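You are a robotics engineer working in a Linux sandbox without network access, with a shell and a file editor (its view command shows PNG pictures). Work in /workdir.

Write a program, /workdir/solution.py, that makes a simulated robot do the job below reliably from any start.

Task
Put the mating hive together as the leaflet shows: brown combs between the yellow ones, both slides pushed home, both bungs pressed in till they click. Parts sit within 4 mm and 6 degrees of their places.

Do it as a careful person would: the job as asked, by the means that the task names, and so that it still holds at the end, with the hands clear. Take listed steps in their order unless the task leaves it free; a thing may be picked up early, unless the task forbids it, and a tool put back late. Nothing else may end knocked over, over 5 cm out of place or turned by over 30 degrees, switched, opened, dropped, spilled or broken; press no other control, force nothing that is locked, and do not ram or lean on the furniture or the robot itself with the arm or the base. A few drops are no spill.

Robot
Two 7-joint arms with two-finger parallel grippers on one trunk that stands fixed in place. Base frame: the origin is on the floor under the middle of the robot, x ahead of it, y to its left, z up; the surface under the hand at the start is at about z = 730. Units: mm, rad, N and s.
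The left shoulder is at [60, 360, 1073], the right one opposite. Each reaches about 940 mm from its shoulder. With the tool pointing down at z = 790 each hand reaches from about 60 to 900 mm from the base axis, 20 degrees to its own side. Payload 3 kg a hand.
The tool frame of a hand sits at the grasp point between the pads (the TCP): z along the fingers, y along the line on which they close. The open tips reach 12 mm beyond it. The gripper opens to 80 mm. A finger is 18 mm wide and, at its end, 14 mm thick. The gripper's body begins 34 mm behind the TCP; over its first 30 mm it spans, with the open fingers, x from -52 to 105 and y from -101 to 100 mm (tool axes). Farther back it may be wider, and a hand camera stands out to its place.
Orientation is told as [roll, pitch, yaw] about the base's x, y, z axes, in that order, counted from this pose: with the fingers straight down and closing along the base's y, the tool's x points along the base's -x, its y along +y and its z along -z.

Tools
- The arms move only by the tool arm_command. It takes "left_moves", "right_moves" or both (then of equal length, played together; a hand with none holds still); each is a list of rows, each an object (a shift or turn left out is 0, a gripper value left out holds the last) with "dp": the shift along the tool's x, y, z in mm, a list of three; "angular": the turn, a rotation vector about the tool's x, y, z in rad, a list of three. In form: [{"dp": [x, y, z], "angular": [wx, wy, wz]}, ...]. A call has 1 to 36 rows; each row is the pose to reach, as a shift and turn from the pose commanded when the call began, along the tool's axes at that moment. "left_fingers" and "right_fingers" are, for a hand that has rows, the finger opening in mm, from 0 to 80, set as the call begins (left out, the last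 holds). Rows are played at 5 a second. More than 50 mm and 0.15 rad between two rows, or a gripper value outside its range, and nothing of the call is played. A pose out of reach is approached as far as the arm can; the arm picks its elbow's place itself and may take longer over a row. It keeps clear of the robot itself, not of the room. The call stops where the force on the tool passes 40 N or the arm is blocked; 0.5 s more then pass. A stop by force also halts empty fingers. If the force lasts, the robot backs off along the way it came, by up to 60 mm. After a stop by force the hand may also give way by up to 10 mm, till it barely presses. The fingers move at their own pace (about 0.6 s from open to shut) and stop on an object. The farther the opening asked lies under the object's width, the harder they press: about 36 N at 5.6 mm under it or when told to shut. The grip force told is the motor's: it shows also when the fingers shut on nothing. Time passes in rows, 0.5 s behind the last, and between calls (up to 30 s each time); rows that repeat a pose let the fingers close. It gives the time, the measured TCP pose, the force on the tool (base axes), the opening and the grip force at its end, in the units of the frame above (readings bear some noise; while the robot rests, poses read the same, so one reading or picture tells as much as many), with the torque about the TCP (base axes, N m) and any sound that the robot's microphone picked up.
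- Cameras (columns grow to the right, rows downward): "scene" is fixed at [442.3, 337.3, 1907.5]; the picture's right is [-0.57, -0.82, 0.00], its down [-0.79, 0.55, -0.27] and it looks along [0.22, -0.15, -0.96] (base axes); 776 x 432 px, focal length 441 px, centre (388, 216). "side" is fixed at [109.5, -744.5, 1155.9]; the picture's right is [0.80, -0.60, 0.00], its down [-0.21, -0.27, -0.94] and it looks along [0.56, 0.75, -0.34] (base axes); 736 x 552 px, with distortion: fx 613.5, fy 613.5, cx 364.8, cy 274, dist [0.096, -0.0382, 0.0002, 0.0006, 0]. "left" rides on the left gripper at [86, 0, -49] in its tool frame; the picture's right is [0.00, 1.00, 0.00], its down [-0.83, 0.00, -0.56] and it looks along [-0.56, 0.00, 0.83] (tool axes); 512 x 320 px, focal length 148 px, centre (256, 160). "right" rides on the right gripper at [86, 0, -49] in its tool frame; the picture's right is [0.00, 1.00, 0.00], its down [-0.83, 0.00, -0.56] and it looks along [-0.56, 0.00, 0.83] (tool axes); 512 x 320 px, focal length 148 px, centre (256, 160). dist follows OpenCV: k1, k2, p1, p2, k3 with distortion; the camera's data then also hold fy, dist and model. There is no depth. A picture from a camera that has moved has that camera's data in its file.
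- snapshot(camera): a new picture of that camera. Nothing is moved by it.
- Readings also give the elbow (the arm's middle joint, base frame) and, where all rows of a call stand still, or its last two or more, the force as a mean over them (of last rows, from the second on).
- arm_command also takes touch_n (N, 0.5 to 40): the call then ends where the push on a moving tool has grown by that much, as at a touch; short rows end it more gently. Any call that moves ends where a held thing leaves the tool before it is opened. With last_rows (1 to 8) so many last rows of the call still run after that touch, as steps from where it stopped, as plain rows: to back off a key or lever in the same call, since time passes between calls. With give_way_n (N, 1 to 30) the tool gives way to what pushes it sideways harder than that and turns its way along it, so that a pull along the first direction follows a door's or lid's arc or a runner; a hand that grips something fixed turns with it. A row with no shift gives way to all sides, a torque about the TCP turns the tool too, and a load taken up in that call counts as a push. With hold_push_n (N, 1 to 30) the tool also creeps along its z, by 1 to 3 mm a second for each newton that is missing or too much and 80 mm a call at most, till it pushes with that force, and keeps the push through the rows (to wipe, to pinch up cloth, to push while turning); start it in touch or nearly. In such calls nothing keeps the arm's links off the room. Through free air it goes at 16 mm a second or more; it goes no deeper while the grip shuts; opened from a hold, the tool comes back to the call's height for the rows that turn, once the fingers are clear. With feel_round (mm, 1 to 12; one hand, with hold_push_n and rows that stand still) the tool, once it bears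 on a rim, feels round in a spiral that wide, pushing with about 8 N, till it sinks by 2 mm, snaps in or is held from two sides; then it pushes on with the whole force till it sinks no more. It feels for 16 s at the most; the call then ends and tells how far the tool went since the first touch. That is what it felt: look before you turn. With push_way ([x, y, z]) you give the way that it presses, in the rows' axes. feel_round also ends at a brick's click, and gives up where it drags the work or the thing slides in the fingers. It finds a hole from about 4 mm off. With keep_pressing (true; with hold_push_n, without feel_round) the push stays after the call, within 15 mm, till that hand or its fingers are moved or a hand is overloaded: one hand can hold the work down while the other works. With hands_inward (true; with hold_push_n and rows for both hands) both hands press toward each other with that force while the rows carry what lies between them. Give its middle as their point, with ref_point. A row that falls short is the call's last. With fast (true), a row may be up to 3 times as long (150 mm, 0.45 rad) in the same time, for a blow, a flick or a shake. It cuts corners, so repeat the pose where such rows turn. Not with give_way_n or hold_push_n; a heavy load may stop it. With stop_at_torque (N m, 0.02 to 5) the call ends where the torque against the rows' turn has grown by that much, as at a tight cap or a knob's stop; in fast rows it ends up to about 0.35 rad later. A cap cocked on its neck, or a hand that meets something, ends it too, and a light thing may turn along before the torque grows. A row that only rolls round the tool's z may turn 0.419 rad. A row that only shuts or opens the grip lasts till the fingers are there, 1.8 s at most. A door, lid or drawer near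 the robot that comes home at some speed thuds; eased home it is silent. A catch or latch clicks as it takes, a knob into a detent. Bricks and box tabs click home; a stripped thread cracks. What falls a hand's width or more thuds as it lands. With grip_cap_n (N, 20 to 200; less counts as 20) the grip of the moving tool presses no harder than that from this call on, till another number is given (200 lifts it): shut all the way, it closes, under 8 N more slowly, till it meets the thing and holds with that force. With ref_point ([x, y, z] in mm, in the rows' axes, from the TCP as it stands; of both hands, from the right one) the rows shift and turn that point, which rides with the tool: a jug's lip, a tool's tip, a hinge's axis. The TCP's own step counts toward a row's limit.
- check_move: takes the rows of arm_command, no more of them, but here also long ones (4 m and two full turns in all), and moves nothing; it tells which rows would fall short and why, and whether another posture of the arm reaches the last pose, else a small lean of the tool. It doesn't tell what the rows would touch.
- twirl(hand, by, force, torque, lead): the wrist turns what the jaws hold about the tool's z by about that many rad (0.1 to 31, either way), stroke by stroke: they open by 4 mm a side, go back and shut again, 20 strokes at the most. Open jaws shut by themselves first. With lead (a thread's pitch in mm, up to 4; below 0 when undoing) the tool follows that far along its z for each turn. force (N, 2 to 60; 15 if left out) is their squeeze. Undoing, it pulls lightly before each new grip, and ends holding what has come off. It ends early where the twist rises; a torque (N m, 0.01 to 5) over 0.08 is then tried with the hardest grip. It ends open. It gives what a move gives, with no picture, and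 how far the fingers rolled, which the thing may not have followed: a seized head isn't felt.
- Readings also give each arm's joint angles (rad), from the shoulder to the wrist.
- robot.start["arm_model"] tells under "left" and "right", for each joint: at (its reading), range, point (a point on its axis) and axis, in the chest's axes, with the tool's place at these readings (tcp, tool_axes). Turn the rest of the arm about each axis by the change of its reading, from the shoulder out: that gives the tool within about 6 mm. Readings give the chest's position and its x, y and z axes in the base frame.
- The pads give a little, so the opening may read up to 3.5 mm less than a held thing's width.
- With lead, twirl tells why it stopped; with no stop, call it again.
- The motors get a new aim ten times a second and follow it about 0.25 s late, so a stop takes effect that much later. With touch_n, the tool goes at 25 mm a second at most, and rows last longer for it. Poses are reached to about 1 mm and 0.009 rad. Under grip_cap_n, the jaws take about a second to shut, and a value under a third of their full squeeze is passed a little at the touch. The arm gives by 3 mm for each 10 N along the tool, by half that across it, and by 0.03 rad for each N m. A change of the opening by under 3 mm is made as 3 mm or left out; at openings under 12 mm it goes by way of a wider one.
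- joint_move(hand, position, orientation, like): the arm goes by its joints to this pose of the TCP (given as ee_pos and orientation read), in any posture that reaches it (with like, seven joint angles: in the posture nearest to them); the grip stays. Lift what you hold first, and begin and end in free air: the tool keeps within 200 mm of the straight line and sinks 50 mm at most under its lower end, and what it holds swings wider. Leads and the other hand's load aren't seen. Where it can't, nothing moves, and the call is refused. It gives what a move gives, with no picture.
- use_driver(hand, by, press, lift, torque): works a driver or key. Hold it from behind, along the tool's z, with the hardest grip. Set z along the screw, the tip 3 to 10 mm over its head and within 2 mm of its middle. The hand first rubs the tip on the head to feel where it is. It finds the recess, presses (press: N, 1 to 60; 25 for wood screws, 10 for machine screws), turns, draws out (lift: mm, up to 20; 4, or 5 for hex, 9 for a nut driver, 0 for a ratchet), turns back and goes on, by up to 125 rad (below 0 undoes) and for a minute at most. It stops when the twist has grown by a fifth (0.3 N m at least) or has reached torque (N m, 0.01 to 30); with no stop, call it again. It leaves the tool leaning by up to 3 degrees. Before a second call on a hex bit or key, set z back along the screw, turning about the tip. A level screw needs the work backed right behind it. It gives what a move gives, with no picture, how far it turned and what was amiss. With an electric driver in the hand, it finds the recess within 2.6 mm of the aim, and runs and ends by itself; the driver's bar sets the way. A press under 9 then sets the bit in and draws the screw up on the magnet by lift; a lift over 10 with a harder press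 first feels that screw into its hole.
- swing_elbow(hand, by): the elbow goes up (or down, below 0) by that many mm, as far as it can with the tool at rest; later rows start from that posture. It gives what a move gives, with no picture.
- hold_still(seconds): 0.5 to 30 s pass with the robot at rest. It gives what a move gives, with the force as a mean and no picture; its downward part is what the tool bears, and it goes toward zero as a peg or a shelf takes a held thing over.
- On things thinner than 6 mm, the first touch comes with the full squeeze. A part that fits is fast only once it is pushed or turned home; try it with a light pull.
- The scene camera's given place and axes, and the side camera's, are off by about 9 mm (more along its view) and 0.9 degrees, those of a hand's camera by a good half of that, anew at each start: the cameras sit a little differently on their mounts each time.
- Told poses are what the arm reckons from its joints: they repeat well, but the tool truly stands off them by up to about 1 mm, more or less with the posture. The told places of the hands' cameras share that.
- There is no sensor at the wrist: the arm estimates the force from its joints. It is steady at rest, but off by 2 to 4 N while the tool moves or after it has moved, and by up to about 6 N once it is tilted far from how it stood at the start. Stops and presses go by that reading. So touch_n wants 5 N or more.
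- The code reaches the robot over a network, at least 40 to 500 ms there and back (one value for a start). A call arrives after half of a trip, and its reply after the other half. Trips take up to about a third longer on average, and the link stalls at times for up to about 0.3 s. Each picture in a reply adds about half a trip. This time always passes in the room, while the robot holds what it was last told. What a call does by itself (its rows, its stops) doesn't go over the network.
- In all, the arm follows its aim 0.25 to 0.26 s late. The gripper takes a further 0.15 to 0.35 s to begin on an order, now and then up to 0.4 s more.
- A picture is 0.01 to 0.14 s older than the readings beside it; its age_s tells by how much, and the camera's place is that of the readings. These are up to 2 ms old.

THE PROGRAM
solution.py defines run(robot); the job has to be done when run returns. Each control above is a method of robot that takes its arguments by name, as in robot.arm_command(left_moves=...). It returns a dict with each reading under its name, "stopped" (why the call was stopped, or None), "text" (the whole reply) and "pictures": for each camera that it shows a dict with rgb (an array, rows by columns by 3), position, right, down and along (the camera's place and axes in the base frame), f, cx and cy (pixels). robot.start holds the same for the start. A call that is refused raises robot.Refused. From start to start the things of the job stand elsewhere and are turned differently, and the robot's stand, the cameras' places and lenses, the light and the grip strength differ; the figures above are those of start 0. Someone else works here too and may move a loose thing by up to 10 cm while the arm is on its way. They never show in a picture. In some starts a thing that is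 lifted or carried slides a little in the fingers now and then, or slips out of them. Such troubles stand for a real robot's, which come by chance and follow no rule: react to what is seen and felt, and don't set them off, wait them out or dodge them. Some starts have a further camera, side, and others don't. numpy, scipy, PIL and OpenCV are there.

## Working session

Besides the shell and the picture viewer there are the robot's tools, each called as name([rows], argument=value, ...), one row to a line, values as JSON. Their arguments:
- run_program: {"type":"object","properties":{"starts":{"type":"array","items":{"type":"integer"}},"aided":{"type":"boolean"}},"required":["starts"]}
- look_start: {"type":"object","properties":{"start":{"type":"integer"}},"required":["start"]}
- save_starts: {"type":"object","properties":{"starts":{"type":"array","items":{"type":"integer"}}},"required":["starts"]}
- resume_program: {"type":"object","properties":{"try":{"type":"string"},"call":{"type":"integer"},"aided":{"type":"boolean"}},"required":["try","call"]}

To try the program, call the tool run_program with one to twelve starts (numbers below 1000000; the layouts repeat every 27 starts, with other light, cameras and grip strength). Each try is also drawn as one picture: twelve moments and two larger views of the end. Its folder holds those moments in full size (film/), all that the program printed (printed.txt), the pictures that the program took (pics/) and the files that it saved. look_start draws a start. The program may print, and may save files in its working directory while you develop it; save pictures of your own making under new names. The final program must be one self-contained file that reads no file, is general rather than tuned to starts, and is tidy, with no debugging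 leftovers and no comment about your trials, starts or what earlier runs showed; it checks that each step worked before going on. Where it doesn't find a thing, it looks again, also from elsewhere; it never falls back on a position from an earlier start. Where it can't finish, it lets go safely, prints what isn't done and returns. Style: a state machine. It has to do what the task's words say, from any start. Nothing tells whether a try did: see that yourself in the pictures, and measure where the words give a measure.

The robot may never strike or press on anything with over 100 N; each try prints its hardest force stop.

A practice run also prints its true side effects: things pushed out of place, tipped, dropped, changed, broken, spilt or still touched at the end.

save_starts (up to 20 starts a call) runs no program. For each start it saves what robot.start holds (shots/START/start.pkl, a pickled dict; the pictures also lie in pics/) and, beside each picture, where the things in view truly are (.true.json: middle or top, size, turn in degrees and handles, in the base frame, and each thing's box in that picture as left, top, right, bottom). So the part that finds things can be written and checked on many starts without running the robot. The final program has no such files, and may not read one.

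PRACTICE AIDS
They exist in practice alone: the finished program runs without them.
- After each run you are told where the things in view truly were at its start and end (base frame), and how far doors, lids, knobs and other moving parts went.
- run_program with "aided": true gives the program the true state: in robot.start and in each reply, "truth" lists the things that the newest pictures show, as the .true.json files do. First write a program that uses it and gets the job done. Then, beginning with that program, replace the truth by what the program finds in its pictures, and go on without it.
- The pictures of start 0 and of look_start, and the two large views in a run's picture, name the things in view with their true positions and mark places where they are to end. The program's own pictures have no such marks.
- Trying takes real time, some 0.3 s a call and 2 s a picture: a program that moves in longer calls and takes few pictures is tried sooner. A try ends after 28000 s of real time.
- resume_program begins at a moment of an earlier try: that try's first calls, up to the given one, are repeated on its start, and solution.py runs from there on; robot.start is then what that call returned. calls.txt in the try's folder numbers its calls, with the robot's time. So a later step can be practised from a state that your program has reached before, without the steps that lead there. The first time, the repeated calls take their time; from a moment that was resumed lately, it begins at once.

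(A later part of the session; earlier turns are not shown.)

run_program(starts=[191,192,196,198,202,203,206,207,210,212,214,215], aided=true)

```text
start 191: the program ran to its end; ended at 1823 s after 1131 calls; force stops 0; side effects: none; picture: runs/043_start191/film.png
truly, at the start (base frame, mm): hive body middle [830.0, 67.0, 792.0], turned 83.0 degrees; floor slide middle [625.0, 61.0, 740.0], turned 90.0 degrees; entrance slide middle [644.0, -182.0, 772.0], turned -93.0 degrees; queen grid middle [641.0, -246.0, 788.0], turned -93.0 degrees; syrup feeder middle [617.0, -323.0, 779.0], turned -75.0 degrees; foundation frame middle [632.0, 296.0, 794.0], turned -92.0 degrees; comb frame middle [637.0, 416.0, 794.0], turned -92.0 degrees; comb frame middle [633.0, 336.0, 794.0], turned -92.0 degrees; comb frame middle [630.0, 256.0, 794.0], turned -92.0 degrees; foundation frame middle [635.0, 376.0, 794.0], turned -92.0 degrees; crown board middle [816.0, 449.0, 743.0], turned 84.0 degrees; hive roof middle [922.0, -360.0, 775.0], turned -155.0 degrees; cork bung middle [606.0, -467.0, 741.0], turned 104.0 degrees; cork bung middle [692.0, -422.0, 741.0], turned 18.0 degrees; slotted block middle [642.0, -219.0, 743.0], turned -93.0 degrees; frame rack middle [633.0, 336.0, 783.0], turned -92.0 degrees
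truly, at the end (base frame, mm): hive body middle [730.0, 8.0, 792.0], turned -90.0 degrees; floor slide middle [707.0, -11.0, 748.0], turned -91.0 degrees; entrance slide middle [731.0, 140.0, 785.0], turned -90.0 degrees; queen grid middle [729.0, -71.0, 800.0], turned -90.0 degrees; syrup feeder middle [731.0, -107.0, 797.0], turned -90.0 degrees; foundation frame middle [731.0, 92.0, 805.0], turned -90.0 degrees; comb frame middle [730.0, -12.0, 805.0], turned -91.0 degrees; comb frame middle [730.0, 59.0, 805.0], turned -90.0 degrees; comb frame middle [729.0, 24.0, 805.0], turned -90.0 degrees; foundation frame middle [729.0, -47.0, 805.0], turned 89.0 degrees; crown board middle [730.0, -9.0, 868.0], turned 89.0 degrees; hive roof middle [729.0, -10.0, 886.0], turned -91.0 degrees; cork bung middle [730.0, -89.0, 866.0], turned 134.0 degrees; frame rack middle [633.0, 336.0, 783.0], turned -92.0 degrees; slotted block middle [642.0, -219.0, 743.0], turned -91.0 degrees

start 192: the program ran to its end; ended at 1027 s after 471 calls; force stops 0; side effects: none; picture: runs/043_start192/film.png
truly, at the start (base frame, mm): hive body middle [832.0, 29.0, 792.0], turned 86.0 degrees; floor slide middle [646.0, 17.0, 740.0], turned -84.0 degrees; entrance slide middle [623.0, -206.0, 751.0], turned 83.0 degrees; queen grid middle [597.0, -272.0, 788.0], turned -93.0 degrees; syrup feeder middle [669.0, -558.0, 779.0], turned -104.0 degrees; foundation frame middle [637.0, 258.0, 794.0], turned -89.0 degrees; comb frame middle [636.0, 378.0, 794.0], turned -89.0 degrees; comb frame middle [637.0, 298.0, 794.0], turned -89.0 degrees; comb frame middle [638.0, 218.0, 794.0], turned -89.0 degrees; foundation frame middle [636.0, 338.0, 794.0],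 turned -89.0 degrees; crown board middle [818.0, 366.0, 743.0], turned -91.0 degrees; hive roof middle [893.0, -363.0, 775.0], turned 115.0 degrees; cork bung middle [624.0, -335.0, 741.0], turned 63.0 degrees; cork bung middle [556.0, -365.0, 741.0], turned -7.0 degrees; slotted block middle [599.0, -245.0, 743.0], turned -93.0 degrees; frame rack middle [637.0, 298.0, 783.0], turned -89.0 degrees
truly, at the end (base frame, mm): hive body middle [731.0, 8.0, 792.0], turned -90.0 degrees; floor slide middle [710.0, -10.0, 748.0], turned -90.0 degrees; entrance slide middle [732.0, 140.0, 785.0], turned -90.0 degrees; queen grid middle [731.0, -70.0, 800.0], turned -90.0 degrees; syrup feeder middle [731.0, -108.0, 797.0], turned -90.0 degrees; foundation frame middle [732.0, -47.0, 805.0], turned -90.0 degrees; comb frame middle [731.0, 58.0, 805.0], turned -90.0 degrees; comb frame middle [731.0, -12.0, 805.0], turned -90.0 degrees; comb frame middle [730.0, 23.0, 805.0], turned -90.0 degrees; foundation frame middle [732.0, 93.0, 805.0], turned -90.0 degrees; crown board middle [732.0, -11.0, 868.0], turned -90.0 degrees; hive roof middle [732.0, -10.0, 886.0], turned -90.0 degrees; cork bung middle [732.0, -91.0, 866.0], turned 93.0 degrees; cork bung middle [732.0, 69.0, 866.0], turned 83.0 degrees; frame rack middle [637.0, 298.0, 783.0], turned -89.0 degrees; slotted block middle [599.0, -245.0, 743.0], turned -93.0 degrees

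start 196: the program ran to its end; ended at 903 s after 450 calls; force stops 1, the hardest at 43 N; side effects: none; picture: runs/043_start196/film.png
truly, at the start (base frame, mm): hive body middle [851.0, 99.0, 792.0], turned 89.0 degrees; floor slide middle [635.0, 53.0, 740.0], turned -96.0 degrees; entrance slide middle [626.0, -103.0, 772.0], turned -75.0 degrees; queen grid middle [642.0, -165.0, 788.0], turned -75.0 degrees; syrup feeder middle [704.0, -432.0, 779.0], turned 78.0 degrees; foundation frame middle [614.0, 251.0, 794.0], turned -90.0 degrees; comb frame middle [613.0, 371.0, 794.0], turned -90.0 degrees; comb frame middle [613.0, 291.0, 794.0], turned -90.0 degrees; comb frame middle [614.0, 211.0, 794.0], turned -90.0 degrees; foundation frame middle [613.0, 331.0, 794.0], turned -90.0 degrees; crown board middle [823.0, 445.0, 743.0], turned 65.0 degrees; hive roof middle [922.0, -296.0, 775.0], turned -105.0 degrees; cork bung middle [591.0, -375.0, 741.0], turned -4.0 degrees; cork bung middle [623.0, -239.0, 741.0], turned 131.0 degrees; frame rack middle [613.0, 291.0, 783.0], turned -90.0 degrees; slotted block middle [635.0, -139.0, 743.0], turned -75.0 degrees
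truly, at the end (base frame, mm): hive body middle [768.0, 28.0, 792.0], turned -80.0 degrees; floor slide middle [750.0, 6.0, 748.0], turned -80.0 degrees; entrance slide middle [744.0, 158.0, 785.0], turned -80.0 degrees; queen grid middle [782.0, -49.0, 800.0], turned -80.0 degrees; syrup feeder middle [788.0, -85.0, 797.0], turned 100.0 degrees; foundation frame middle [777.0, -27.0, 805.0], turned -80.0 degrees; comb frame middle [771.0, 8.0, 805.0], turned 101.0 degrees; comb frame middle [758.0, 77.0, 805.0], turned -80.0 degrees; comb frame middle [766.0, 43.0, 805.0], turned -80.0 degrees; foundation frame middle [752.0, 112.0, 805.0], turned -79.0 degrees; crown board middle [771.0, 9.0, 868.0], turned -79.0 degrees; hive roof middle [771.0, 9.0, 886.0], turned -79.0 degrees; cork bung middle [756.0, 88.0, 866.0], turned -54.0 degrees; cork bung middle [786.0, -69.0, 866.0], turned 141.0 degrees; frame rack middle [614.0, 290.0, 783.0], turned -90.0 degrees; slotted block middle [635.0, -139.0, 743.0], turned -75.0 degrees

start 198: the program ran to its end; ended at 267 s after 121 calls; force stops 3, the hardest at 40 N; side effects: none; picture: runs/043_start198/film.png
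truly, at the start (base frame, mm): hive body middle [797.0, -114.0, 792.0], turned -91.0 degrees; floor slide middle [620.0, -109.0, 740.0], turned -87.0 degrees; entrance slide middle [643.0, -290.0, 772.0], turned -96.0 degrees; queen grid middle [637.0, -354.0, 788.0], turned -96.0 degrees; syrup feeder middle [597.0, -441.0, 779.0], turned -104.0 degrees; foundation frame middle [631.0, 213.0, 794.0], turned -79.0 degrees; comb frame middle [608.0, 331.0, 794.0], turned -79.0 degrees; comb frame middle [624.0, 252.0, 794.0], turned -79.0 degrees; comb frame middle [639.0, 174.0, 794.0], turned -79.0 degrees; foundation frame middle [616.0, 291.0, 794.0], turned -79.0 degrees; crown board middle [800.0, 263.0, 743.0], turned -89.0 degrees; hive roof middle [905.0, -436.0, 775.0], turned -90.0 degrees; cork bung middle [599.0, -559.0, 741.0], turned -66.0 degrees; cork bung middle [758.0, -546.0, 741.0], turned -24.0 degrees; slotted block middle [640.0, -327.0, 743.0], turned -96.0 degrees; frame rack middle [624.0, 252.0, 783.0], turned -79.0 degrees
truly, at the end (base frame, mm): hive body middle [797.0, -114.0, 792.0], turned -91.0 degrees; floor slide middle [630.0, -100.0, 740.0], turned -87.0 degrees; entrance slide middle [643.0, -290.0, 772.0], turned -96.0 degrees; queen grid middle [637.0, -354.0, 788.0], turned -96.0 degrees; syrup feeder middle [597.0, -441.0, 779.0], turned -104.0 degrees; foundation frame middle [631.0, 213.0, 794.0], turned -79.0 degrees; comb frame middle [608.0, 331.0, 794.0], turned -79.0 degrees; comb frame middle [624.0, 252.0, 794.0], turned -79.0 degrees; comb frame middle [639.0, 174.0, 794.0], turned -79.0 degrees; foundation frame middle [616.0, 291.0, 794.0], turned -79.0 degrees; crown board middle [800.0, 263.0, 743.0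], turned -89.0 degrees; hive roof middle [905.0, -436.0, 775.0], turned -90.0 degrees; cork bung middle [599.0, -559.0, 741.0], turned -66.0 degrees; cork bung middle [758.0, -546.0, 741.0], turned -24.0 degrees; frame rack middle [624.0, 252.0, 783.0], turned -79.0 degrees; slotted block middle [640.0, -327.0, 743.0], turned -96.0 degrees

start 202: the program ran to its end; ended at 712 s after 394 calls; force stops 0; side effects: none; picture: runs/043_start202/film.png
truly, at the start (base frame, mm): hive body middle [831.0, 77.0, 792.0], turned -94.0 degrees; floor slide middle [623.0, 78.0, 740.0], turned -95.0 degrees; entrance slide middle [650.0, -102.0, 772.0], turned -83.0 degrees; queen grid middle [658.0, -166.0, 788.0], turned -83.0 degrees; syrup feeder middle [624.0, -265.0, 779.0], turned -67.0 degrees; foundation frame middle [635.0, 351.0, 794.0], turned -98.0 degrees; comb frame middle [652.0, 470.0, 794.0], turned -98.0 degrees; comb frame middle [641.0, 390.0, 794.0], turned -98.0 degrees; comb frame middle [629.0, 311.0, 794.0], turned -98.0 degrees; foundation frame middle [646.0, 430.0, 794.0], turned -98.0 degrees; crown board middle [839.0, 405.0, 743.0], turned -95.0 degrees; hive roof middle [905.0, -295.0, 775.0], turned -81.0 degrees; cork bung middle [619.0, -432.0, 741.0], turned -111.0 degrees; cork bung middle [688.0, -375.0, 741.0], turned -39.0 degrees; frame rack middle [641.0, 390.0, 783.0], turned -98.0 degrees; slotted block middle [655.0, -139.0, 743.0], turned -83.0 degrees
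truly, at the end (base frame, mm): hive body middle [731.0, 88.0, 792.0], turned -90.0 degrees; floor slide middle [710.0, 69.0, 748.0], turned -90.0 degrees; entrance slide middle [731.0, 220.0, 785.0], turned -90.0 degrees; queen grid middle [732.0, 9.0, 800.0], turned -90.0 degrees; syrup feeder middle [732.0, -27.0, 797.0], turned -90.0 degrees; foundation frame middle [732.0, 33.0, 805.0], turned -90.0 degrees; comb frame middle [730.0, 68.0, 805.0], turned -90.0 degrees; comb frame middle [730.0, 103.0, 805.0], turned -90.0 degrees; comb frame middle [730.0, 137.0, 805.0], turned -90.0 degrees; foundation frame middle [731.0, 173.0, 805.0], turned -90.0 degrees; crown board middle [731.0, 70.0, 868.0], turned -90.0 degrees; hive roof middle [731.0, 68.0, 886.0], turned -90.0 degrees; cork bung middle [731.0, 150.0, 867.0], turned -21.0 degrees; cork bung middle [732.0, -10.0, 866.0], turned -8.0 degrees; frame rack middle [641.0, 390.0, 783.0], turned -98.0 degrees; slotted block middle [654.0, -138.0, 743.0], turned -82.0 degrees

start 203: the program ran to its end; ended at 926 s after 477 calls; force stops 0; side effects: none; picture: runs/043_start203/film.png
truly, at the start (base frame, mm): hive body middle [830.0, 91.0, 792.0], turned -104.0 degrees; floor slide middle [620.0, 101.0, 740.0], turned -94.0 degrees; entrance slide middle [618.0, -94.0, 735.0], turned 55.0 degrees; queen grid middle [651.0, -226.0, 788.0], turned -87.0 degrees; syrup feeder middle [707.0, -458.0, 779.0], turned -39.0 degrees; foundation frame middle [606.0, 349.0, 794.0], turned -88.0 degrees; comb frame middle [602.0, 469.0, 794.0], turned -88.0 degrees; comb frame middle [605.0, 389.0, 794.0], turned -88.0 degrees; comb frame middle [608.0, 309.0, 794.0], turned -88.0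 degrees; foundation frame middle [603.0, 429.0, 794.0], turned -88.0 degrees; crown board middle [804.0, 439.0, 743.0], turned -108.0 degrees; hive roof middle [951.0, -239.0, 775.0], turned -24.0 degrees; cork bung middle [585.0, -357.0, 741.0], turned 7.0 degrees; cork bung middle [719.0, -347.0, 741.0], turned -144.0 degrees; slotted block middle [650.0, -200.0, 743.0], turned -87.0 degrees; frame rack middle [605.0, 389.0, 783.0], turned -88.0 degrees
truly, at the end (base frame, mm): hive body middle [731.0, 26.0, 792.0], turned -90.0 degrees; floor slide middle [709.0, 7.0, 748.0], turned -90.0 degrees; entrance slide middle [732.0, 158.0, 785.0], turned -90.0 degrees; queen grid middle [731.0, -53.0, 800.0], turned -90.0 degrees; syrup feeder middle [732.0, -90.0, 797.0], turned -90.0 degrees; foundation frame middle [730.0, 111.0, 805.0], turned -90.0 degrees; comb frame middle [730.0, 5.0, 805.0], turned -90.0 degrees; comb frame middle [731.0, 75.0, 805.0], turned -90.0 degrees; comb frame middle [730.0, 41.0, 805.0], turned -90.0 degrees; foundation frame middle [730.0, -30.0, 805.0], turned -90.0 degrees; crown board middle [732.0, 7.0, 868.0], turned -90.0 degrees; hive roof middle [731.0, 8.0, 886.0], turned 90.0 degrees; cork bung middle [731.0, -73.0, 866.0], turned 36.0 degrees; cork bung middle [732.0, 87.0, 867.0], turned -114.0 degrees; frame rack middle [605.0, 389.0, 783.0], turned -88.0 degrees; slotted block middle [650.0, -200.0, 743.0], turned -87.0 degrees

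start 206: the program ran to its end; ended at 1060 s after 531 calls; force stops 0; side effects: none; picture: runs/043_start206/film.png
truly, at the start (base frame, mm): hive body middle [856.0, -7.0, 792.0], turned 92.0 degrees; floor slide middle [630.0, 0.0, 740.0], turned -90.0 degrees; entrance slide middle [741.0, -200.0, 735.0], turned -124.0 degrees; queen grid middle [609.0, -252.0, 788.0], turned -90.0 degrees; syrup feeder middle [623.0, -313.0, 779.0], turned -92.0 degrees; foundation frame middle [618.0, 199.0, 794.0], turned -91.0 degrees; comb frame middle [620.0, 319.0, 794.0], turned -91.0 degrees; comb frame middle [618.0, 239.0, 794.0], turned -91.0 degrees; comb frame middle [617.0, 159.0, 794.0], turned -91.0 degrees; foundation frame middle [619.0, 279.0, 794.0], turned -91.0 degrees; crown board middle [838.0, 395.0, 743.0], turned -96.0 degrees; hive roof middle [955.0, -298.0, 775.0], turned 4.0 degrees; cork bung middle [654.0, -479.0, 741.0], turned 10.0 degrees; cork bung middle [733.0, -331.0, 741.0], turned 34.0 degrees; frame rack middle [618.0, 239.0, 783.0], turned -91.0 degrees; slotted block middle [609.0, -226.0, 743.0], turned -90.0 degrees
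truly, at the end (base frame, mm): hive body middle [753.0, -16.0, 792.0], turned -95.0 degrees; floor slide middle [730.0, -33.0, 748.0], turned -95.0 degrees; entrance slide middle [764.0, 116.0, 785.0], turned -95.0 degrees; queen grid middle [747.0, -93.0, 800.0], turned -95.0 degrees; syrup feeder middle [744.0, -131.0, 797.0], turned -95.0 degrees; foundation frame middle [748.0, -71.0, 805.0], turned -95.0 degrees; comb frame middle [752.0, -36.0, 805.0], turned 85.0 degrees; comb frame middle [754.0, -1.0, 805.0], turned -95.0 degrees; comb frame middle [756.0, 34.0, 805.0], turned -95.0 degrees; foundation frame middle [760.0, 69.0, 805.0], turned -95.0 degrees; crown board middle [752.0, -34.0, 868.0], turned -95.0 degrees; hive roof middle [751.0, -32.0, 886.0], turned 85.0 degrees; cork bung middle [759.0, 46.0, 866.0], turned 37.0 degrees; cork bung middle [745.0, -113.0, 867.0], turned 60.0 degrees; frame rack middle [618.0, 238.0, 783.0], turned -91.0 degrees; slotted block middle [609.0, -225.0, 743.0], turned -90.0 degrees

start 207: the program ran to its end; ended at 798 s after 426 calls; force stops 1, the hardest at 40 N; side effects: none; picture: runs/043_start207/film.png
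truly, at the start (base frame, mm): hive body middle [813.0, 20.0, 792.0], turned -91.0 degrees; floor slide middle [612.0, 26.0, 740.0], turned -90.0 degrees; entrance slide middle [632.0, -141.0, 743.0], turned -88.0 degrees; queen grid middle [682.0, -262.0, 788.0], turned -81.0 degrees; syrup feeder middle [601.0, -336.0, 779.0], turned -96.0 degrees; foundation frame middle [626.0, 299.0, 794.0], turned -87.0 degrees; comb frame middle [619.0, 419.0, 794.0], turned -87.0 degrees; comb frame middle [624.0, 339.0, 794.0], turned -87.0 degrees; comb frame middle [628.0, 259.0, 794.0], turned -87.0 degrees; foundation frame middle [621.0, 379.0, 794.0], turned -87.0 degrees; crown board middle [819.0, 379.0, 743.0], turned -86.0 degrees; hive roof middle [943.0, -355.0, 775.0], turned 22.0 degrees; cork bung middle [597.0, -419.0, 741.0], turned 163.0 degrees; cork bung middle [686.0, -447.0, 741.0], turned -12.0 degrees; frame rack middle [624.0, 339.0, 783.0], turned -87.0 degrees; slotted block middle [678.0, -236.0, 743.0], turned -81.0 degrees
truly, at the end (base frame, mm): hive body middle [731.0, 7.0, 792.0], turned -90.0 degrees; floor slide middle [709.0, -11.0, 748.0], turned -90.0 degrees; entrance slide middle [731.0, 139.0, 785.0], turned -90.0 degrees; queen grid middle [731.0, -72.0, 800.0], turned -90.0 degrees; syrup feeder middle [731.0, -108.0, 797.0], turned -91.0 degrees; foundation frame middle [730.0, -48.0, 805.0], turned 90.0 degrees; comb frame middle [730.0, -13.0, 805.0], turned -90.0 degrees; comb frame middle [730.0, 57.0, 805.0], turned -90.0 degrees; comb frame middle [731.0, 22.0, 805.0], turned -90.0 degrees; foundation frame middle [730.0, 92.0, 805.0], turned -90.0 degrees; crown board middle [733.0, -9.0, 868.0], turned -90.0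 degrees; hive roof middle [732.0, -11.0, 886.0], turned 90.0 degrees; frame rack middle [624.0, 339.0, 783.0], turned -87.0 degrees; slotted block middle [677.0, -235.0, 743.0], turned -81.0 degrees

start 210: the program ran to its end; ended at 1016 s after 468 calls; force stops 0; side effects: none; picture: runs/043_start210/film.png
truly, at the start (base frame, mm): hive body middle [863.0, 23.0, 792.0], turned -88.0 degrees; floor slide middle [632.0, 38.0, 740.0], turned -90.0 degrees; entrance slide middle [673.0, -158.0, 743.0], turned 113.0 degrees; queen grid middle [661.0, -265.0, 788.0], turned -98.0 degrees; syrup feeder middle [671.0, -510.0, 779.0], turned 81.0 degrees; foundation frame middle [631.0, 226.0, 794.0], turned -88.0 degrees; comb frame middle [628.0, 346.0, 794.0], turned -88.0 degrees; comb frame middle [630.0, 266.0, 794.0], turned -88.0 degrees; comb frame middle [633.0, 186.0, 794.0], turned -88.0 degrees; foundation frame middle [629.0, 306.0, 794.0], turned -88.0 degrees; crown board middle [799.0, 355.0, 743.0], turned -92.0 degrees; hive roof middle [924.0, -347.0, 775.0], turned 127.0 degrees; cork bung middle [685.0, -353.0, 741.0], turned 178.0 degrees; cork bung middle [670.0, -432.0, 741.0], turned 22.0 degrees; frame rack middle [630.0, 266.0, 783.0], turned -88.0 degrees; slotted block middle [664.0, -239.0, 743.0], turned -98.0 degrees
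truly, at the end (base frame, mm): hive body middle [733.0, -15.0, 792.0], turned -89.0 degrees; floor slide middle [711.0, -32.0, 748.0], turned -89.0 degrees; entrance slide middle [732.0, 117.0, 785.0], turned -89.0 degrees; queen grid middle [735.0, -93.0, 800.0], turned -89.0 degrees; syrup feeder middle [734.0, -130.0, 797.0], turned 91.0 degrees; foundation frame middle [735.0, -70.0, 805.0], turned -89.0 degrees; comb frame middle [734.0, -35.0, 805.0], turned -89.0 degrees; comb frame middle [734.0, 35.0, 805.0], turned -89.0 degrees; comb frame middle [733.0, 0.0, 805.0], turned -89.0 degrees; foundation frame middle [732.0, 70.0, 805.0], turned -90.0 degrees; crown board middle [732.0, -34.0, 868.0], turned -89.0 degrees; hive roof middle [732.0, -35.0, 886.0], turned 91.0 degrees; cork bung middle [731.0, 46.0, 866.0], turned 83.0 degrees; frame rack middle [630.0, 266.0, 783.0], turned -88.0 degrees; slotted block middle [664.0, -239.0, 743.0], turned -98.0 degrees

start 212: the program ran to its end; ended at 915 s after 464 calls; force stops 0; side effects: none; picture: runs/043_start212/film.png
truly, at the start (base frame, mm): hive body middle [826.0, 109.0, 792.0], turned -89.0 degrees; floor slide middle [616.0, 59.0, 740.0], turned -90.0 degrees; entrance slide middle [599.0, -81.0, 743.0], turned 24.0 degrees; queen grid middle [723.0, -183.0, 788.0], turned -124.0 degrees; syrup feeder middle [638.0, -292.0, 779.0], turned -93.0 degrees; foundation frame middle [644.0, 336.0, 794.0], turned -73.0 degrees; comb frame middle [610.0, 451.0, 794.0], turned -73.0 degrees; comb frame middle [633.0, 375.0, 794.0], turned -73.0 degrees; comb frame middle [655.0, 298.0, 794.0], turned -73.0 degrees; foundation frame middle [621.0, 413.0, 794.0],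 turned -73.0 degrees; crown board middle [830.0, 432.0, 743.0], turned 87.0 degrees; hive roof middle [956.0, -289.0, 775.0], turned 81.0 degrees; cork bung middle [610.0, -361.0, 741.0], turned 177.0 degrees; cork bung middle [772.0, -370.0, 741.0], turned 5.0 degrees; frame rack middle [633.0, 375.0, 783.0], turned -73.0 degrees; slotted block middle [738.0, -161.0, 743.0], turned -124.0 degrees
truly, at the end (base frame, mm): hive body middle [730.0, 89.0, 792.0], turned -90.0 degrees; floor slide middle [709.0, 70.0, 748.0], turned -90.0 degrees; entrance slide middle [730.0, 221.0, 785.0], turned -90.0 degrees; queen grid middle [731.0, 10.0, 800.0], turned -90.0 degrees; syrup feeder middle [731.0, -26.0, 797.0], turned -90.0 degrees; foundation frame middle [730.0, 174.0, 805.0], turned -90.0 degrees; comb frame middle [730.0, 69.0, 805.0], turned -90.0 degrees; comb frame middle [731.0, 138.0, 805.0], turned -90.0 degrees; comb frame middle [731.0, 104.0, 805.0], turned -90.0 degrees; foundation frame middle [731.0, 34.0, 805.0], turned -90.0 degrees; crown board middle [730.0, 69.0, 868.0], turned 90.0 degrees; hive roof middle [729.0, 70.0, 886.0], turned 90.0 degrees; cork bung middle [730.0, -11.0, 866.0], turned 178.0 degrees; cork bung middle [730.0, 149.0, 867.0], turned 90.0 degrees; frame rack middle [633.0, 375.0, 783.0], turned -73.0 degrees

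start 214: the program ran to its end; ended at 718 s after 398 calls; force stops 0; side effects: none; picture: runs/043_start214/film.png
truly, at the start (base frame, mm): hive body middle [845.0, 23.0, 792.0], turned -82.0 degrees; floor slide middle [607.0, 35.0, 740.0], turned -89.0 degrees; entrance slide middle [648.0, -186.0, 772.0], turned -82.0 degrees; queen grid middle [657.0, -249.0, 788.0], turned -82.0 degrees; syrup feeder middle [603.0, -329.0, 779.0], turned -78.0 degrees; foundation frame middle [615.0, 300.0, 794.0], turned -108.0 degrees; comb frame middle [653.0, 414.0, 794.0], turned -108.0 degrees; comb frame middle [628.0, 338.0, 794.0], turned -108.0 degrees; comb frame middle [603.0, 262.0, 794.0], turned -108.0 degrees; foundation frame middle [640.0, 376.0, 794.0], turned -108.0 degrees; crown board middle [844.0, 435.0, 743.0], turned -97.0 degrees; hive roof middle [936.0, -387.0, 775.0], turned -157.0 degrees; cork bung middle [621.0, -461.0, 741.0], turned 3.0 degrees; cork bung middle [701.0, -429.0, 741.0], turned -66.0 degrees; slotted block middle [653.0, -223.0, 743.0], turned -82.0 degrees; frame rack middle [628.0, 338.0, 783.0], turned -108.0 degrees
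truly, at the end (base frame, mm): hive body middle [732.0, 5.0, 792.0], turned -90.0 degrees; floor slide middle [710.0, -13.0, 748.0], turned -90.0 degrees; entrance slide middle [733.0, 138.0, 785.0], turned -90.0 degrees; queen grid middle [732.0, -73.0, 800.0], turned -90.0 degrees; syrup feeder middle [733.0, -109.0, 797.0], turned -90.0 degrees; foundation frame middle [732.0, 90.0, 805.0], turned -90.0 degrees; comb frame middle [731.0, -14.0, 805.0], turned -90.0 degrees; comb frame middle [731.0, 55.0, 805.0], turned -90.0 degrees; comb frame middle [731.0, 21.0, 805.0], turned -90.0 degrees; foundation frame middle [732.0, -50.0, 805.0], turned 90.0 degrees; crown board middle [732.0, -12.0, 868.0], turned -90.0 degrees; hive roof middle [733.0, -12.0, 886.0], turned -90.0 degrees; cork bung middle [732.0, 68.0, 867.0], turned 3.0 degrees; cork bung middle [732.0, -92.0, 866.0], turned -37.0 degrees; frame rack middle [628.0, 339.0, 783.0], turned -108.0 degrees; slotted block middle [653.0, -222.0, 743.0], turned -82.0 degrees

start 215: the program ran to its end; ended at 918 s after 488 calls; force stops 0; side effects: none; picture: runs/043_start215/film.png
truly, at the start (base frame, mm): hive body middle [879.0, -15.0, 792.0], turned -101.0 degrees; floor slide middle [678.0, -37.0, 740.0], turned -93.0 degrees; entrance slide middle [678.0, -194.0, 772.0], turned -86.0 degrees; queen grid middle [682.0, -258.0, 788.0], turned -86.0 degrees; syrup feeder middle [652.0, -362.0, 779.0], turned -78.0 degrees; foundation frame middle [648.0, 157.0, 794.0], turned -92.0 degrees; comb frame middle [652.0, 277.0, 794.0], turned -92.0 degrees; comb frame middle [649.0, 197.0, 794.0], turned -92.0 degrees; comb frame middle [647.0, 117.0, 794.0], turned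 -92.0 degrees; foundation frame middle [651.0, 237.0, 794.0], turned -92.0 degrees; crown board middle [847.0, 332.0, 743.0], turned -104.0 degrees; hive roof middle [965.0, -400.0, 775.0], turned 157.0 degrees; cork bung middle [749.0, -380.0, 741.0], turned -23.0 degrees; cork bung middle [727.0, -464.0, 741.0], turned -137.0 degrees; frame rack middle [649.0, 197.0, 783.0], turned -92.0 degrees; slotted block middle [680.0, -231.0, 743.0], turned -86.0 degrees
truly, at the end (base frame, mm): hive body middle [794.0, -14.0, 792.0], turned -100.0 degrees; floor slide middle [770.0, -29.0, 748.0], turned -100.0 degrees; entrance slide middle [817.0, 116.0, 785.0], turned -100.0 degrees; queen grid middle [781.0, -92.0, 800.0], turned -100.0 degrees; syrup feeder middle [775.0, -128.0, 797.0], turned -100.0 degrees; foundation frame middle [785.0, -68.0, 805.0], turned -100.0 degrees; comb frame middle [802.0, 35.0, 805.0], turned -100.0 degrees; comb frame middle [797.0, 0.0, 805.0], turned -100.0 degrees; comb frame middle [790.0, -34.0, 805.0], turned -100.0 degrees; foundation frame middle [809.0, 70.0, 805.0], turned -100.0 degrees; crown board middle [792.0, -30.0, 868.0], turned -100.0 degrees; hive roof middle [791.0, -32.0, 886.0], turned -100.0 degrees; cork bung middle [806.0, 48.0, 866.0], turned -3.0 degrees; cork bung middle [777.0, -109.0, 866.0], turned -117.0 degrees; frame rack middle [649.0, 197.0, 783.0], turned -92.0 degrees; slotted block middle [681.0, -232.0, 743.0], turned -86.0 degrees
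```

```bash
cd /workdir; cat dev/sm; dev/sm 043 | cut -c1-220; cat dev/sd dev/lg
```

```text
#!/usr/bin/env python
import sys,glob,re
for d in sorted(glob.glob('/workdir/runs/%s*'%sys.argv[1]),key=lambda d:int(d.split('start')[1])):
    L=open(d+'/log.txt').read().splitlines();st='';out=[];last=None;end=''
    for l in L:
        m=re.match(r'([A-Z_]+) \[(.*)\] (#\d+) (\d+s)',l)
        if m:
            end=m[1]+m[3]+' '+m[4]
            if m[1]!='RECOVER':st=m[1]+m[3]
        elif re.match(r'[a-z][a-z 0-9]*: ',l):
            t=re.sub(r'the (left|right) arm stopped: (stopped in row \d+ \(\w+ hand\): )?','',l);t=re.sub('the force on the tool changed.*','TOUCH',t);t=re.sub(';.*','',t)
            key=(st.split('#')[0],t)
            if key==last: out[-1]+='+'
            else: out.append(st+' '+t)
            last=key
        elif l.startswith(('SKIP','Not done','   found','   fallen','   NOTE')) or 'Error' in l: out.append(l.strip()[:110]);last=None
    print('==',d.split('/')[-1],end);[print('  ',o[:150]) for o in out[:int(sys.argv[2]) if len(sys.argv)>2 else 25]]
== 043_start191 FINISH#1129 1814s
   INSERT#476 roof: it doesn't go in+
   REVIEW#708 roof: the crown isn't where it was
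   fallen v[716, 718, 720, 722] crown (737.9 -19.3 855.1 y-90.7 l0.2) m0.74 w0.72 p0.74 err[-0.1  0.6  0.1] yaw-9
   found crown (737.9 -19.3 855.1 y-90.7 l0.2) m0.74 w0.72 err[-0.1  0.6  0.1] yaw-90/89 tilt0
   INSERT#757 roof: it doesn't go in
   REVIEW#876 roof: the crown isn't where it was
   fallen v[884, 886, 888, 890] crown (740.0 -18.1 855.3 y-91.2 l0.3) m0.75 w0.72 p0.79 err[0.1 0.9 0.3] yaw-91/8
   found crown (740.0 -18.1 855.3 y-91.2 l0.3) m0.75 w0.72 err[0.1 0.9 0.3] yaw-91/89 tilt0
   INSERT#925 roof: it doesn't go in
   REVIEW#1052 roof: the crown isn't where it was
   fallen v[1060, 1062, 1064, 1066] crown (740.1 -18.4 854.9 y-91.5 l0.3) m0.75 w0.72 p0.77 err[ 0.   0.5 -0.1] y
   found crown (740.1 -18.4 854.9 y-91.5 l0.3) m0.75 w0.72 err[ 0.   0.5 -0.1] yaw-91/88 tilt0
== 043_start192 FINISH#470 1020s
   APPROACH#319 crown board: the crown isn't where it was
   fallen v[328, 330, 332, 334] crown (792.8 308.1 730.0 y88.9 l0.0) m0.83 w0.79 p0.84 err[-0.2 -0.9  0. ] yaw88/
   found crown (792.8 308.1 730.0 y88.9 l0.0) m0.83 w0.79 err[-0.2 -0.9  0. ] yaw88/-91 tilt0
== 043_start196 FINISH#449 897s
== 043_start198 FINISH#116 254s
   INSERT#33 floor slide: TOUCH++
   CARRY#52 floor slide: the force on the tool passed its limit at 40 N (the readings are from after the stop)
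   INSERT#58 floor slide: TOUCH++++
   CARRY#97 floor slide: the force on the tool passed its limit at 40 N (the readings are from after the stop)+
   INSERT#113 floor slide: TOUCH
   Not done: floor slide
   Not done: entrance slide
   Not done: queen grid
   Not done: feeder
   Not done: brown comb 2
   Not done: brown comb 1
   Not done: brown comb 3
   Not done: yellow frame by the grid
   Not done: yellow frame by the entrance
   Not done: crown board
   Not done: bung 1
   Not done: bung 2
   Not done: roof
== 043_start202 FINISH#393 707s
== 043_start203 FINISH#476 920s
   GRIP#27 floor slide: the floor isn't where it was
   fallen v[36, 38, 40, 42] floor (546.9 165.7 730.0 y-92.0 l0.0) m0.82 w0.79 p1.59 err[ 1.3  0.  -0.3] yaw-91/-9
   found floor (546.9 165.7 730.0 y-92.0 l0.0) m0.82 w0.79 err[ 1.3  0.  -0.3] yaw-91/-92 tilt0
== 043_start206 FINISH#530 1055s
   CARRY#240 brown comb 2: the held thing left the tool
   fallen v[249, 251, 253, 255] comb (623.2 219.1 754.4 y-91.7 l1.0) m0.77 w0.72 p0.77 err[-0.6  0.3  0.3] yaw-91
   found comb (623.2 219.1 754.4 y-91.7 l1.0) m0.77 w0.72 err[-0.6  0.3  0.3] yaw-91/-92 tilt1
== 043_start207 FINISH#425 792s
   PULL#372 roof: the roof isn't where it was
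   found roof (922.4 -402.6 730.0 y23.3 l0.0) m0.76 w0.70 err[ 1.4 -0.6 -0.3] yaw23/23 tilt0
== 043_start210 FINISH#467 1009s
== 043_start212 FINISH#462 909s
   CARRY#142 feeder: the held thing left the tool
   fallen v[150, 152, 154, 156] feeder (638.7 -291.6 730.0 y87.0 l0.0) m0.78 w0.75 p1.54 err[-0.3 -0.6  0.2] yaw8
   found feeder (638.7 -291.6 730.0 y87.0 l0.0) m0.78 w0.75 err[-0.3 -0.6  0.2] yaw86/-93 tilt0
   CARRY#359 bung 2: the held thing left the tool
   fallen v[369, 371, 373, 375] bung (734.2 -265.0 730.0 y-0.0 l0.0) m0.67 w0.55 p0.96 err[ 0.2 -1.   0.2] yaw0/1
   fallen v[378, 380, 382, 384] bung (734.5 -264.8 728.6 y162.4 l1.0) m0.71 w0.65 p0.79 err[ 0.3 -0.7 -1.2] yaw16
   found bung (734.5 -264.8 728.6 y162.4 l1.0) m0.71 w0.65 err[ 0.3 -0.7 -1.2] yaw162/12 tilt0
== 043_start214 FINISH#397 713s
== 043_start215 FINISH#487 913s
   INSERT#47 floor slide: it doesn't go in
   CARRY#332 crown board: the held thing left the tool
   fallen v[341, 343, 345, 347] crown (848.5 332.5 730.1 y-104.1 l0.0) m0.85 w0.81 p1.21 err[ 0.5 -0.5  0.1] yaw-
   found crown (848.5 332.5 730.1 y-104.1 l0.0) m0.85 w0.81 err[ 0.5 -0.5  0.1] yaw-104/-104 tilt0
#!/bin/bash
# summary of a drop run
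for f in /workdir/runs/$1*/log.txt; do echo "== $f"; awk '/^[A-Z]+ \[/{split($0,a,"#");split(a[2],b," ");n=b[1];st=$1} /^DROP|^GIVEN|^   fallen|^Not done|Error|^   TRUE/{print "#" n, $0;d=1;next} /^[a-z][a-z 0-9]*: /{if($0!~/on purpose/)print "#" n, st, $0;next} /^CHOOSE/{if(p=="CHECK")d=0} /^[A-Z]+ \[/{p=$1} /^   plan/&&d{print "#" n,$0}' $f | sed "s/'//g;s/the force on the tool changed.*/TOUCH/" | cut -c1-${2:-190}; done
#!/bin/bash
# dev/lg RUN FROM [N]: log without the plain moves
awk -v n=$2 '/^[A-Z]+ \[/{split($0,a,"#");split(a[2],b," ");if(b[1]>=n)p=1} p' /workdir/runs/$1*/log.txt | grep -v "r  \[.*op[0-9.]* $\|_fingers': 80" | sed "s/'//g;s/left_//;s/right_//" | cut -c1-200 | head -${3:-100}
```

```bash
cd /workdir && cut -c1-260 runs/043_start198/log.txt | sed -n 30,170p
```

```text
    feeder (596.9 -442.1 730.0 y75.7 l0.0) m0.75 w0.72 p0.76 err[-0.1 -1.1  0.2] yaw75/-104 tilt0
    bung (759.1 -547.2 730.0 y0.2 l0.0) m0.66 w0.54 p0.50 err[ 1.1 -1.2  0.2] yaw0/-24 tilt0
    bung (598.8 -559.7 730.0 y0.2 l0.0) m0.69 w0.51 p0.50 err[-0.2 -0.7  0.2] yaw0/-66 tilt0
CHOOSE [floor slide] #24 60s cpu24
PLAN [floor slide] #24 60s cpu24
   plan floor left (572.1 -112.0 730.0 y-87.3 l0.0) -> (727.2 -131.4 738.7 y-90.8 l0.1) grip [  0. -24.  17.]  tilt 22
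APPROACH [floor slide] #24 60s cpu24
     #25 89s l 25r {'left_fingers': 45.0} [545.6, -113.8, 822.9] F[-2.1, 0.4, 0.5] op44.9  
   see v[26, 27] floor m0.79 w0.72 n316 g1.3 d[-0.4  0.6 -0. ] 0.0deg err[ 0.  -0.2 -0.4] yaw-87/-87 tilt0
GRIP [floor slide] #27 89s cpu24
     #28 92s l 6r  [545.2, -112.7, 781.3] F[-1.7, 1.1, 0.2] op44.9  
   see v[29] floor m0.79 w0.61 n240 g1.0 d[0.1 0.2 0. ] 0.1deg err[ 0.1  0.  -0.3] yaw-87/-87 tilt0
     #30 97s l 15r {'touch_n': 9} [546.9, -112.1, 746.9] F[-1.3, 0.3, 0.4] op44.9  
     #31 99s l 4r {'left_fingers': 0.0} [547.3, -112.1, 746.3] F[-1.7, 0.4, -0.1] op23.8  
CARRY [floor slide] #31 99s cpu24
     #32 101s l 8r  [547.5, -112.1, 768.3] F[-1.8, 1.8, -2.6] op23.1  
     #33 105s l 13r  [569.1, -129.2, 779.6] F[-1.9, 0.7, -0.1] op23.1  
INSERT [floor slide] #33 105s cpu24
   see v[34, 35] floor(held) m0.51 w0.44 n221 g0.8 d[ 3.8 -0.8  5.2] 6.4deg err[-1.6 -0.9  7.9] yaw-90/-91 tilt0
   see v[34, 35] body m0.72 w0.67 n217 g2.5 d[0.2 0.5 0.1] 0.1deg err[-0.4 -0.1  0.5] yaw-90/-91 tilt0
     #36 109s l 10r {'touch_n': 9} [569.5, -127.9, 760.7] F[-2.2, -1.8, 1.2] op23.1 ['stopped in row 8 (left hand): TOUCH'] 
floor slide: the left arm stopped: stopped in row 8 (left hand): the force on the tool changed by as much as was asked; the commanded pose now lies on the row's line, as far along as the tool got
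RECOVER [floor slide] #36 109s cpu25
   TRUE [('floor', [643.0, -130.0, 743.0], -91.0, 2)]
     #38 111s l 4r {'left_fingers': 0.0} [569.3, -127.9, 760.7] F[-2.2, -1.6, 0.9] op23.1  
CARRY [floor slide] #38 111s cpu25
     #39 114s l 8r  [568.7, -127.7, 783.0] F[-3.2, 0.0, -0.9] op23.1  
     #40 117s l 12r  [568.7, -127.4, 778.5] F[-3.9, 0.5, -1.9] op23.1  
INSERT [floor slide] #40 117s cpu25
   see v[41, 42] floor(held) m0.54 w0.44 n144 g1.0 d[ 0.2 -1.9  6.3] 4.3deg err[ 0.6 -2.8  7.7] yaw-90/-91 tilt2
   see v[41, 42] body m0.64 w0.55 n254 g2.3 d[0.2 0.2 0. ] 0.0deg err[-0.3  0.1  0.5] yaw-90/-91 tilt0
     #43 121s l 10r {'touch_n': 9} [565.5, -125.6, 760.5] F[-1.6, -0.9, -1.1] op23.1 ['stopped in row 8 (left hand): TOUCH'] 
floor slide: the left arm stopped: stopped in row 8 (left hand): the force on the tool changed by as much as was asked; the commanded pose now lies on the row's line, as far along as the tool got
RECOVER [floor slide] #43 121s cpu25
   TRUE [('floor', [641.0, -128.0, 745.0], -91.0, 3)]
     #45 123s l 4r {'left_fingers': 0.0} [565.1, -125.3, 760.5] F[-1.9, -0.9, -0.4] op23.1  
CARRY [floor slide] #45 123s cpu25
     #46 126s l 8r  [565.0, -125.1, 782.3] F[-2.4, 0.3, -0.6] op23.1  
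     #47 129s l 14r  [545.4, -109.1, 760.0] F[-2.1, 3.3, 12.9] op23.1  
INSERT [floor slide] #47 129s cpu26
   see v[48, 49] floor(held) m0.61 w0.48 n222 g0.9 d[ 3.8 -0.7  5.7] 5.2deg err[ 1.  -2.6  8.8] yaw-87/-88 tilt0
     #50 132s l 5r {'touch_n': 10} [543.4, -111.2, 759.7] F[-3.0, -0.4, 3.3] op23.1 ['stopped in row 3 (left hand): TOUCH'] 
floor slide: the left arm stopped: stopped in row 3 (left hand): the force on the tool changed by as much as was asked; the commanded pose now lies on the row's line, as far along as the tool got
RECOVER [floor slide] #50 132s cpu26
   TRUE [('floor', [621.0, -107.0, 740.0], -88.0, 0)]
     #52 134s l 4r {'left_fingers': 0.0} [545.1, -109.5, 759.7] F[-1.8, 0.0, 2.5] op23.1  
CARRY [floor slide] #52 134s cpu26
     #53 136s l 8r  [546.3, -108.0, 781.6] F[-2.7, 0.5, 1.1] op23.1  
     #54 138s l 5r  [545.5, -107.1, 760.0] F[-3.8, 1.4, 0.2] op23.1 ['stopped in row 5 (left hand): the force on the tool passed its limit at 40 N (the readings are from after the stop); the commanded pose is now the measured one'] 
floor slide: the left arm stopped: stopped in row 5 (left hand): the force on the tool passed its limit at 40 N (the readings are from after the stop); the commanded pose is now the measured one
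RECOVER [floor slide] #54 138s cpu26
   TRUE [('floor', [622.0, -104.0, 744.0], -87.0, 3)]
     #56 140s l 4r {'left_fingers': 0.0} [545.6, -106.8, 760.0] F[-3.7, 1.5, -0.2] op23.1  
CARRY [floor slide] #56 140s cpu26
     #57 143s l 8r  [545.7, -106.7, 782.4] F[-3.0, 1.9, -1.3] op23.1  
     #58 145s l 4r  [544.8, -109.3, 759.6] F[-0.9, 2.9, 11.4] op23.1  
INSERT [floor slide] #58 145s cpu26
   see v[59, 60] floor(held) m0.52 w0.42 n229 g1.0 d[ 3.1 -1.7  0.3] 2.2deg err[-2.1 -4.9  9.7] yaw-87/-87 tilt2
     #61 148s l 5r {'touch_n': 10} [544.1, -110.0, 759.6] F[-2.6, 0.9, 1.6] op23.1 ['stopped in row 3 (left hand): TOUCH'] 
floor slide: the left arm stopped: stopped in row 3 (left hand): the force on the tool changed by as much as was asked; the commanded pose now lies on the row's line, as far along as the tool got
RECOVER [floor slide] #61 148s cpu26
   TRUE [('floor', [620.0, -107.0, 742.0], -87.0, 2)]
     #63 150s l 4r {'left_fingers': 0.0} [542.9, -109.6, 759.6] F[-2.8, 1.4, 0.7] op23.1  
CARRY [floor slide] #63 150s cpu26
     #64 152s l 8r  [542.5, -109.4, 781.3] F[-2.8, 0.9, -1.1] op23.1  
     #65 154s l 4r  [546.3, -108.0, 759.9] F[-4.7, 2.1, 13.6] op23.1  
INSERT [floor slide] #65 154s cpu26
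   see v[66, 67] floor(held) m0.42 w0.34 n297 g1.1 d[ 1.1 -1.  -0.4] 0.6deg err[-3.4 -5.8 11.6] yaw-87/-87 tilt3
     #68 157s l 6r {'touch_n': 10} [545.9, -108.0, 759.8] F[-3.4, -0.8, 2.3] op23.5 ['stopped in row 4 (left hand): TOUCH'] 
floor slide: the left arm stopped: stopped in row 4 (left hand): the force on the tool changed by as much as was asked; the commanded pose now lies on the row's line, as far along as the tool got
RECOVER [floor slide] #68 157s cpu27
   TRUE [('floor', [622.0, -105.0, 740.0], -87.0, 0)]
     #70 159s l 4r {'left_fingers': 0.0} [545.8, -107.9, 759.8] F[-2.9, -0.5, 1.6] op23.5  
CARRY [floor slide] #70 159s cpu27
     #71 162s l 8r  [545.3, -107.9, 781.4] F[-3.3, 1.1, -1.9] op23.5  
     #72 163s l 4r  [547.3, -106.6, 759.9] F[-2.3, 3.5, 13.9] op23.5  
INSERT [floor slide] #72 163s cpu27
   see v[73, 74] floor(held) m0.39 w0.32 n315 g1.0 d[ 5.  -1.6 -1.6] 0.7deg err[-7.2 -7.2 14.2] yaw-87/-87 tilt0
     #75 166s l 6r {'touch_n': 10} [548.1, -106.7, 759.5] F[-2.7, 1.3, 0.2] op23.5 ['stopped in row 4 (left hand): TOUCH'] 
floor slide: the left arm stopped: stopped in row 4 (left hand): the force on the tool changed by as much as was asked; the commanded pose now lies on the row's line, as far along as the tool got
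RECOVER [floor slide] #75 166s cpu27
   TRUE [('floor', [624.0, -104.0, 740.0], -87.0, 0)]
     #77 168s l 4r {'left_fingers': 0.0} [547.7, -107.0, 759.6] F[-3.2, 1.0, -0.5] op23.5  
     #78 171s l 8r  [547.2, -107.1, 781.5] F[-3.1, 0.8, -2.3] op23.5  
     #79 176s l 20r  [546.4, -107.3, 1029.7] F[-3.1, 1.7, -2.6] op23.5  
     #80 NOTE joint_move [1.08, 0.278, -0.269, 1.965, -0.874, 0.604, 1.553] None
CARRY [floor slide] #80 178s cpu27
     #81 180s l 8r  [546.3, -107.5, 1052.0] F[-2.7, 0.5, -3.0] op23.5  
     #82 184s l 16r  [552.4, -106.1, 759.7] F[-2.5, 2.7, 9.4] op23.5  
INSERT [floor slide] #82 184s cpu27
   see v[83, 84] floor(held) m0.36 w0.28 n306 g1.0 d[ 0.3 -0.6 -0.2] 0.5deg err[-8.4 -8.2 14.5] yaw-86/-87 tilt0
     #85 187s l 5r {'touch_n': 10} [552.1, -106.3, 759.6] F[-3.2, 1.0, 1.0] op23.5 ['stopped in row 4 (left hand): TOUCH'] 
floor slide: the left arm stopped: stopped in row 4 (left hand): the force on the tool changed by as much as was asked; the commanded pose now lies on the row's line, as far along as the tool got
RECOVER [floor slide] #85 187s cpu27
   TRUE [('floor', [628.0, -103.0, 740.0], -87.0, 0)]
     #87 190s l 4r {'left_fingers': 0.0} [552.2, -106.2, 759.6] F[-2.8, 1.2, 0.0] op23.5  
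CARRY [floor slide] #87 190s cpu28
     #88 192s l 8r  [551.8, -106.4, 781.1] F[-2.6, 3.3, -1.4] op23.5  
     #89 194s l 4r  [552.3, -104.2, 759.7] F[-0.7, 2.3, 9.6] op23.5  
INSERT [floor slide] #89 194s cpu28
   see v[90, 91] floor(held) m0.36 w0.28 n305 g1.1 d[ 0.3 -1.4  0. ] 0.5deg err[ -7.7 -10.3  14.6] yaw-87/-87 tilt0
     #92 197s l 5r {'touch_n': 10} [552.4, -104.3, 759.7] F[-0.6, 0.6, -0.7] op23.5 ['stopped in row 4 (left hand): TOUCH'] 
floor slide: the left arm stopped: stopped in row 4 (left hand): the force on the tool changed by as much as was asked; the commanded pose now lies on the row's line, as far along as the tool got
RECOVER [floor slide] #92 197s cpu28
   TRUE [('floor', [628.0, -101.0, 740.0], -87.0, 0)]
     #94 199s l 4r {'left_fingers': 0.0} [552.1, -105.2, 759.6] F[-1.3, 1.4, -0.9] op23.5  
     #95 201s l 8r  [551.7, -105.5, 781.2] F[-2.4, 1.3, -0.8] op23.5  
     #96 206s l 20r  [553.1, -107.3, 1029.5] F[-3.0, 0.3, -2.6] op23.5  
     #97 NOTE joint_move [1.103, 0.29, -0.309, 1.957, -0.869, 0.574, 1.552] None
CARRY [floor slide] #97 208s cpu28
     #98 210s l 8r  [553.3, -106.8, 1051.3] F[-2.8, 1.0, -2.7] op23.5  
     #99 215s l 16r  [552.4, -103.0, 759.5] F[-2.2, 1.4, 0.7] op23.5 ['stopped in row 16 (left hand): the force on the tool passed its limit at 40 N (the readings are from after the stop); the commanded pose is now the measured one'] 
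floor slide: the left arm stopped: stopped in row 16 (left hand): the force on the tool passed its limit at 40 N (the readings are from after the stop); the commanded pose is now the measured one
RECOVER [floor slide] #99 215s cpu28
   TRUE [('floor', [629.0, -99.0, 740.0], -87.0, 0)]
     #101 217s l 4r {'left_fingers': 0.0} [552.5, -102.7, 759.5] F[-2.5, 2.0, 0.5] op23.5  
     #102 219s l 8r  [553.1, -102.5, 781.3] F[-2.3, 1.7, -1.5] op23.5  
     #103 224s l 20r  [553.9, -101.9, 1030.2] F[-2.6, 2.0, -0.2] op23.5  
     #104 NOTE joint_move [0.895, 0.269, -0.091, 1.963, -0.944, 0.606, 1.587] None
CARRY [floor slide] #104 226s cpu28
     #105 229s l 8r  [554.2, -102.4, 1052.2] F[-2.2, 1.8, -0.3] op23.5  
     #106 233s l 16r  [552.7, -102.9, 759.5] F[-3.1, 0.1, -0.4] op23.5 ['stopped in row 16 (left hand): the force on the tool passed its limit at 40 N (the readings are from after the stop); the commanded pose is now the measured one'] 
floor slide: the left arm stopped: stopped in row 16 (left hand): the force on the tool passed its limit at 40 N (the readings are from after the stop); the commanded pose is now the measured one
RECOVER [floor slide] #106 233s cpu28
   TRUE [('floor', [629.0, -99.0, 740.0], -87.0, 0)]
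     #108 235s l 4r {'left_fingers': 0.0} [552.7, -102.7, 759.5] F[-3.0, 0.2, -0.5] op23.5  
     #109 237s l 8r  [552.7, -102.3, 781.4] F[-2.0, 0.0, -1.1] op23.5  
     #110 242s l 20r  [552.5, -102.0, 1030.0] F[-3.0, 1.6, -0.3] op23.5  
     #111 NOTE joint_move [0.894, 0.269, -0.082, 1.963, -0.96, 0.62, 1.599] None
CARRY [floor slide] #111 244s cpu28
     #112 247s l 8r  [552.6, -102.0, 1052.0] F[-2.2, 0.8, -1.5] op23.5  
     #113 251s l 16r  [552.9, -103.4, 759.6] F[-1.8, -0.1, 8.8] op23.5  
INSERT [floor slide] #113 251s cpu28
   see v[114, 115] floor(held) m0.35 w0.27 n307 g1.0 d[-0.6  0.4  0.8] 0.5deg err[ -7.1 -10.1  14.4] yaw-87/-87 tilt0
     #116 254s l 5r {'touch_n': 10} [552.9, -103.7, 759.5] F[-2.0, -0.3, 2.0] op23.5 ['stopped in row 3 (left hand): TOUCH'] 
floor slide: the left arm stopped: stopped in row 3 (left hand): the force on the tool changed by as much as was asked; the commanded pose now lies on the row's line, as far along as the tool got
FINISH [floor slide] #116 254s cpu29
Not done: floor slide
Not done: entrance slide
Not done: queen grid
Not done: feeder
```

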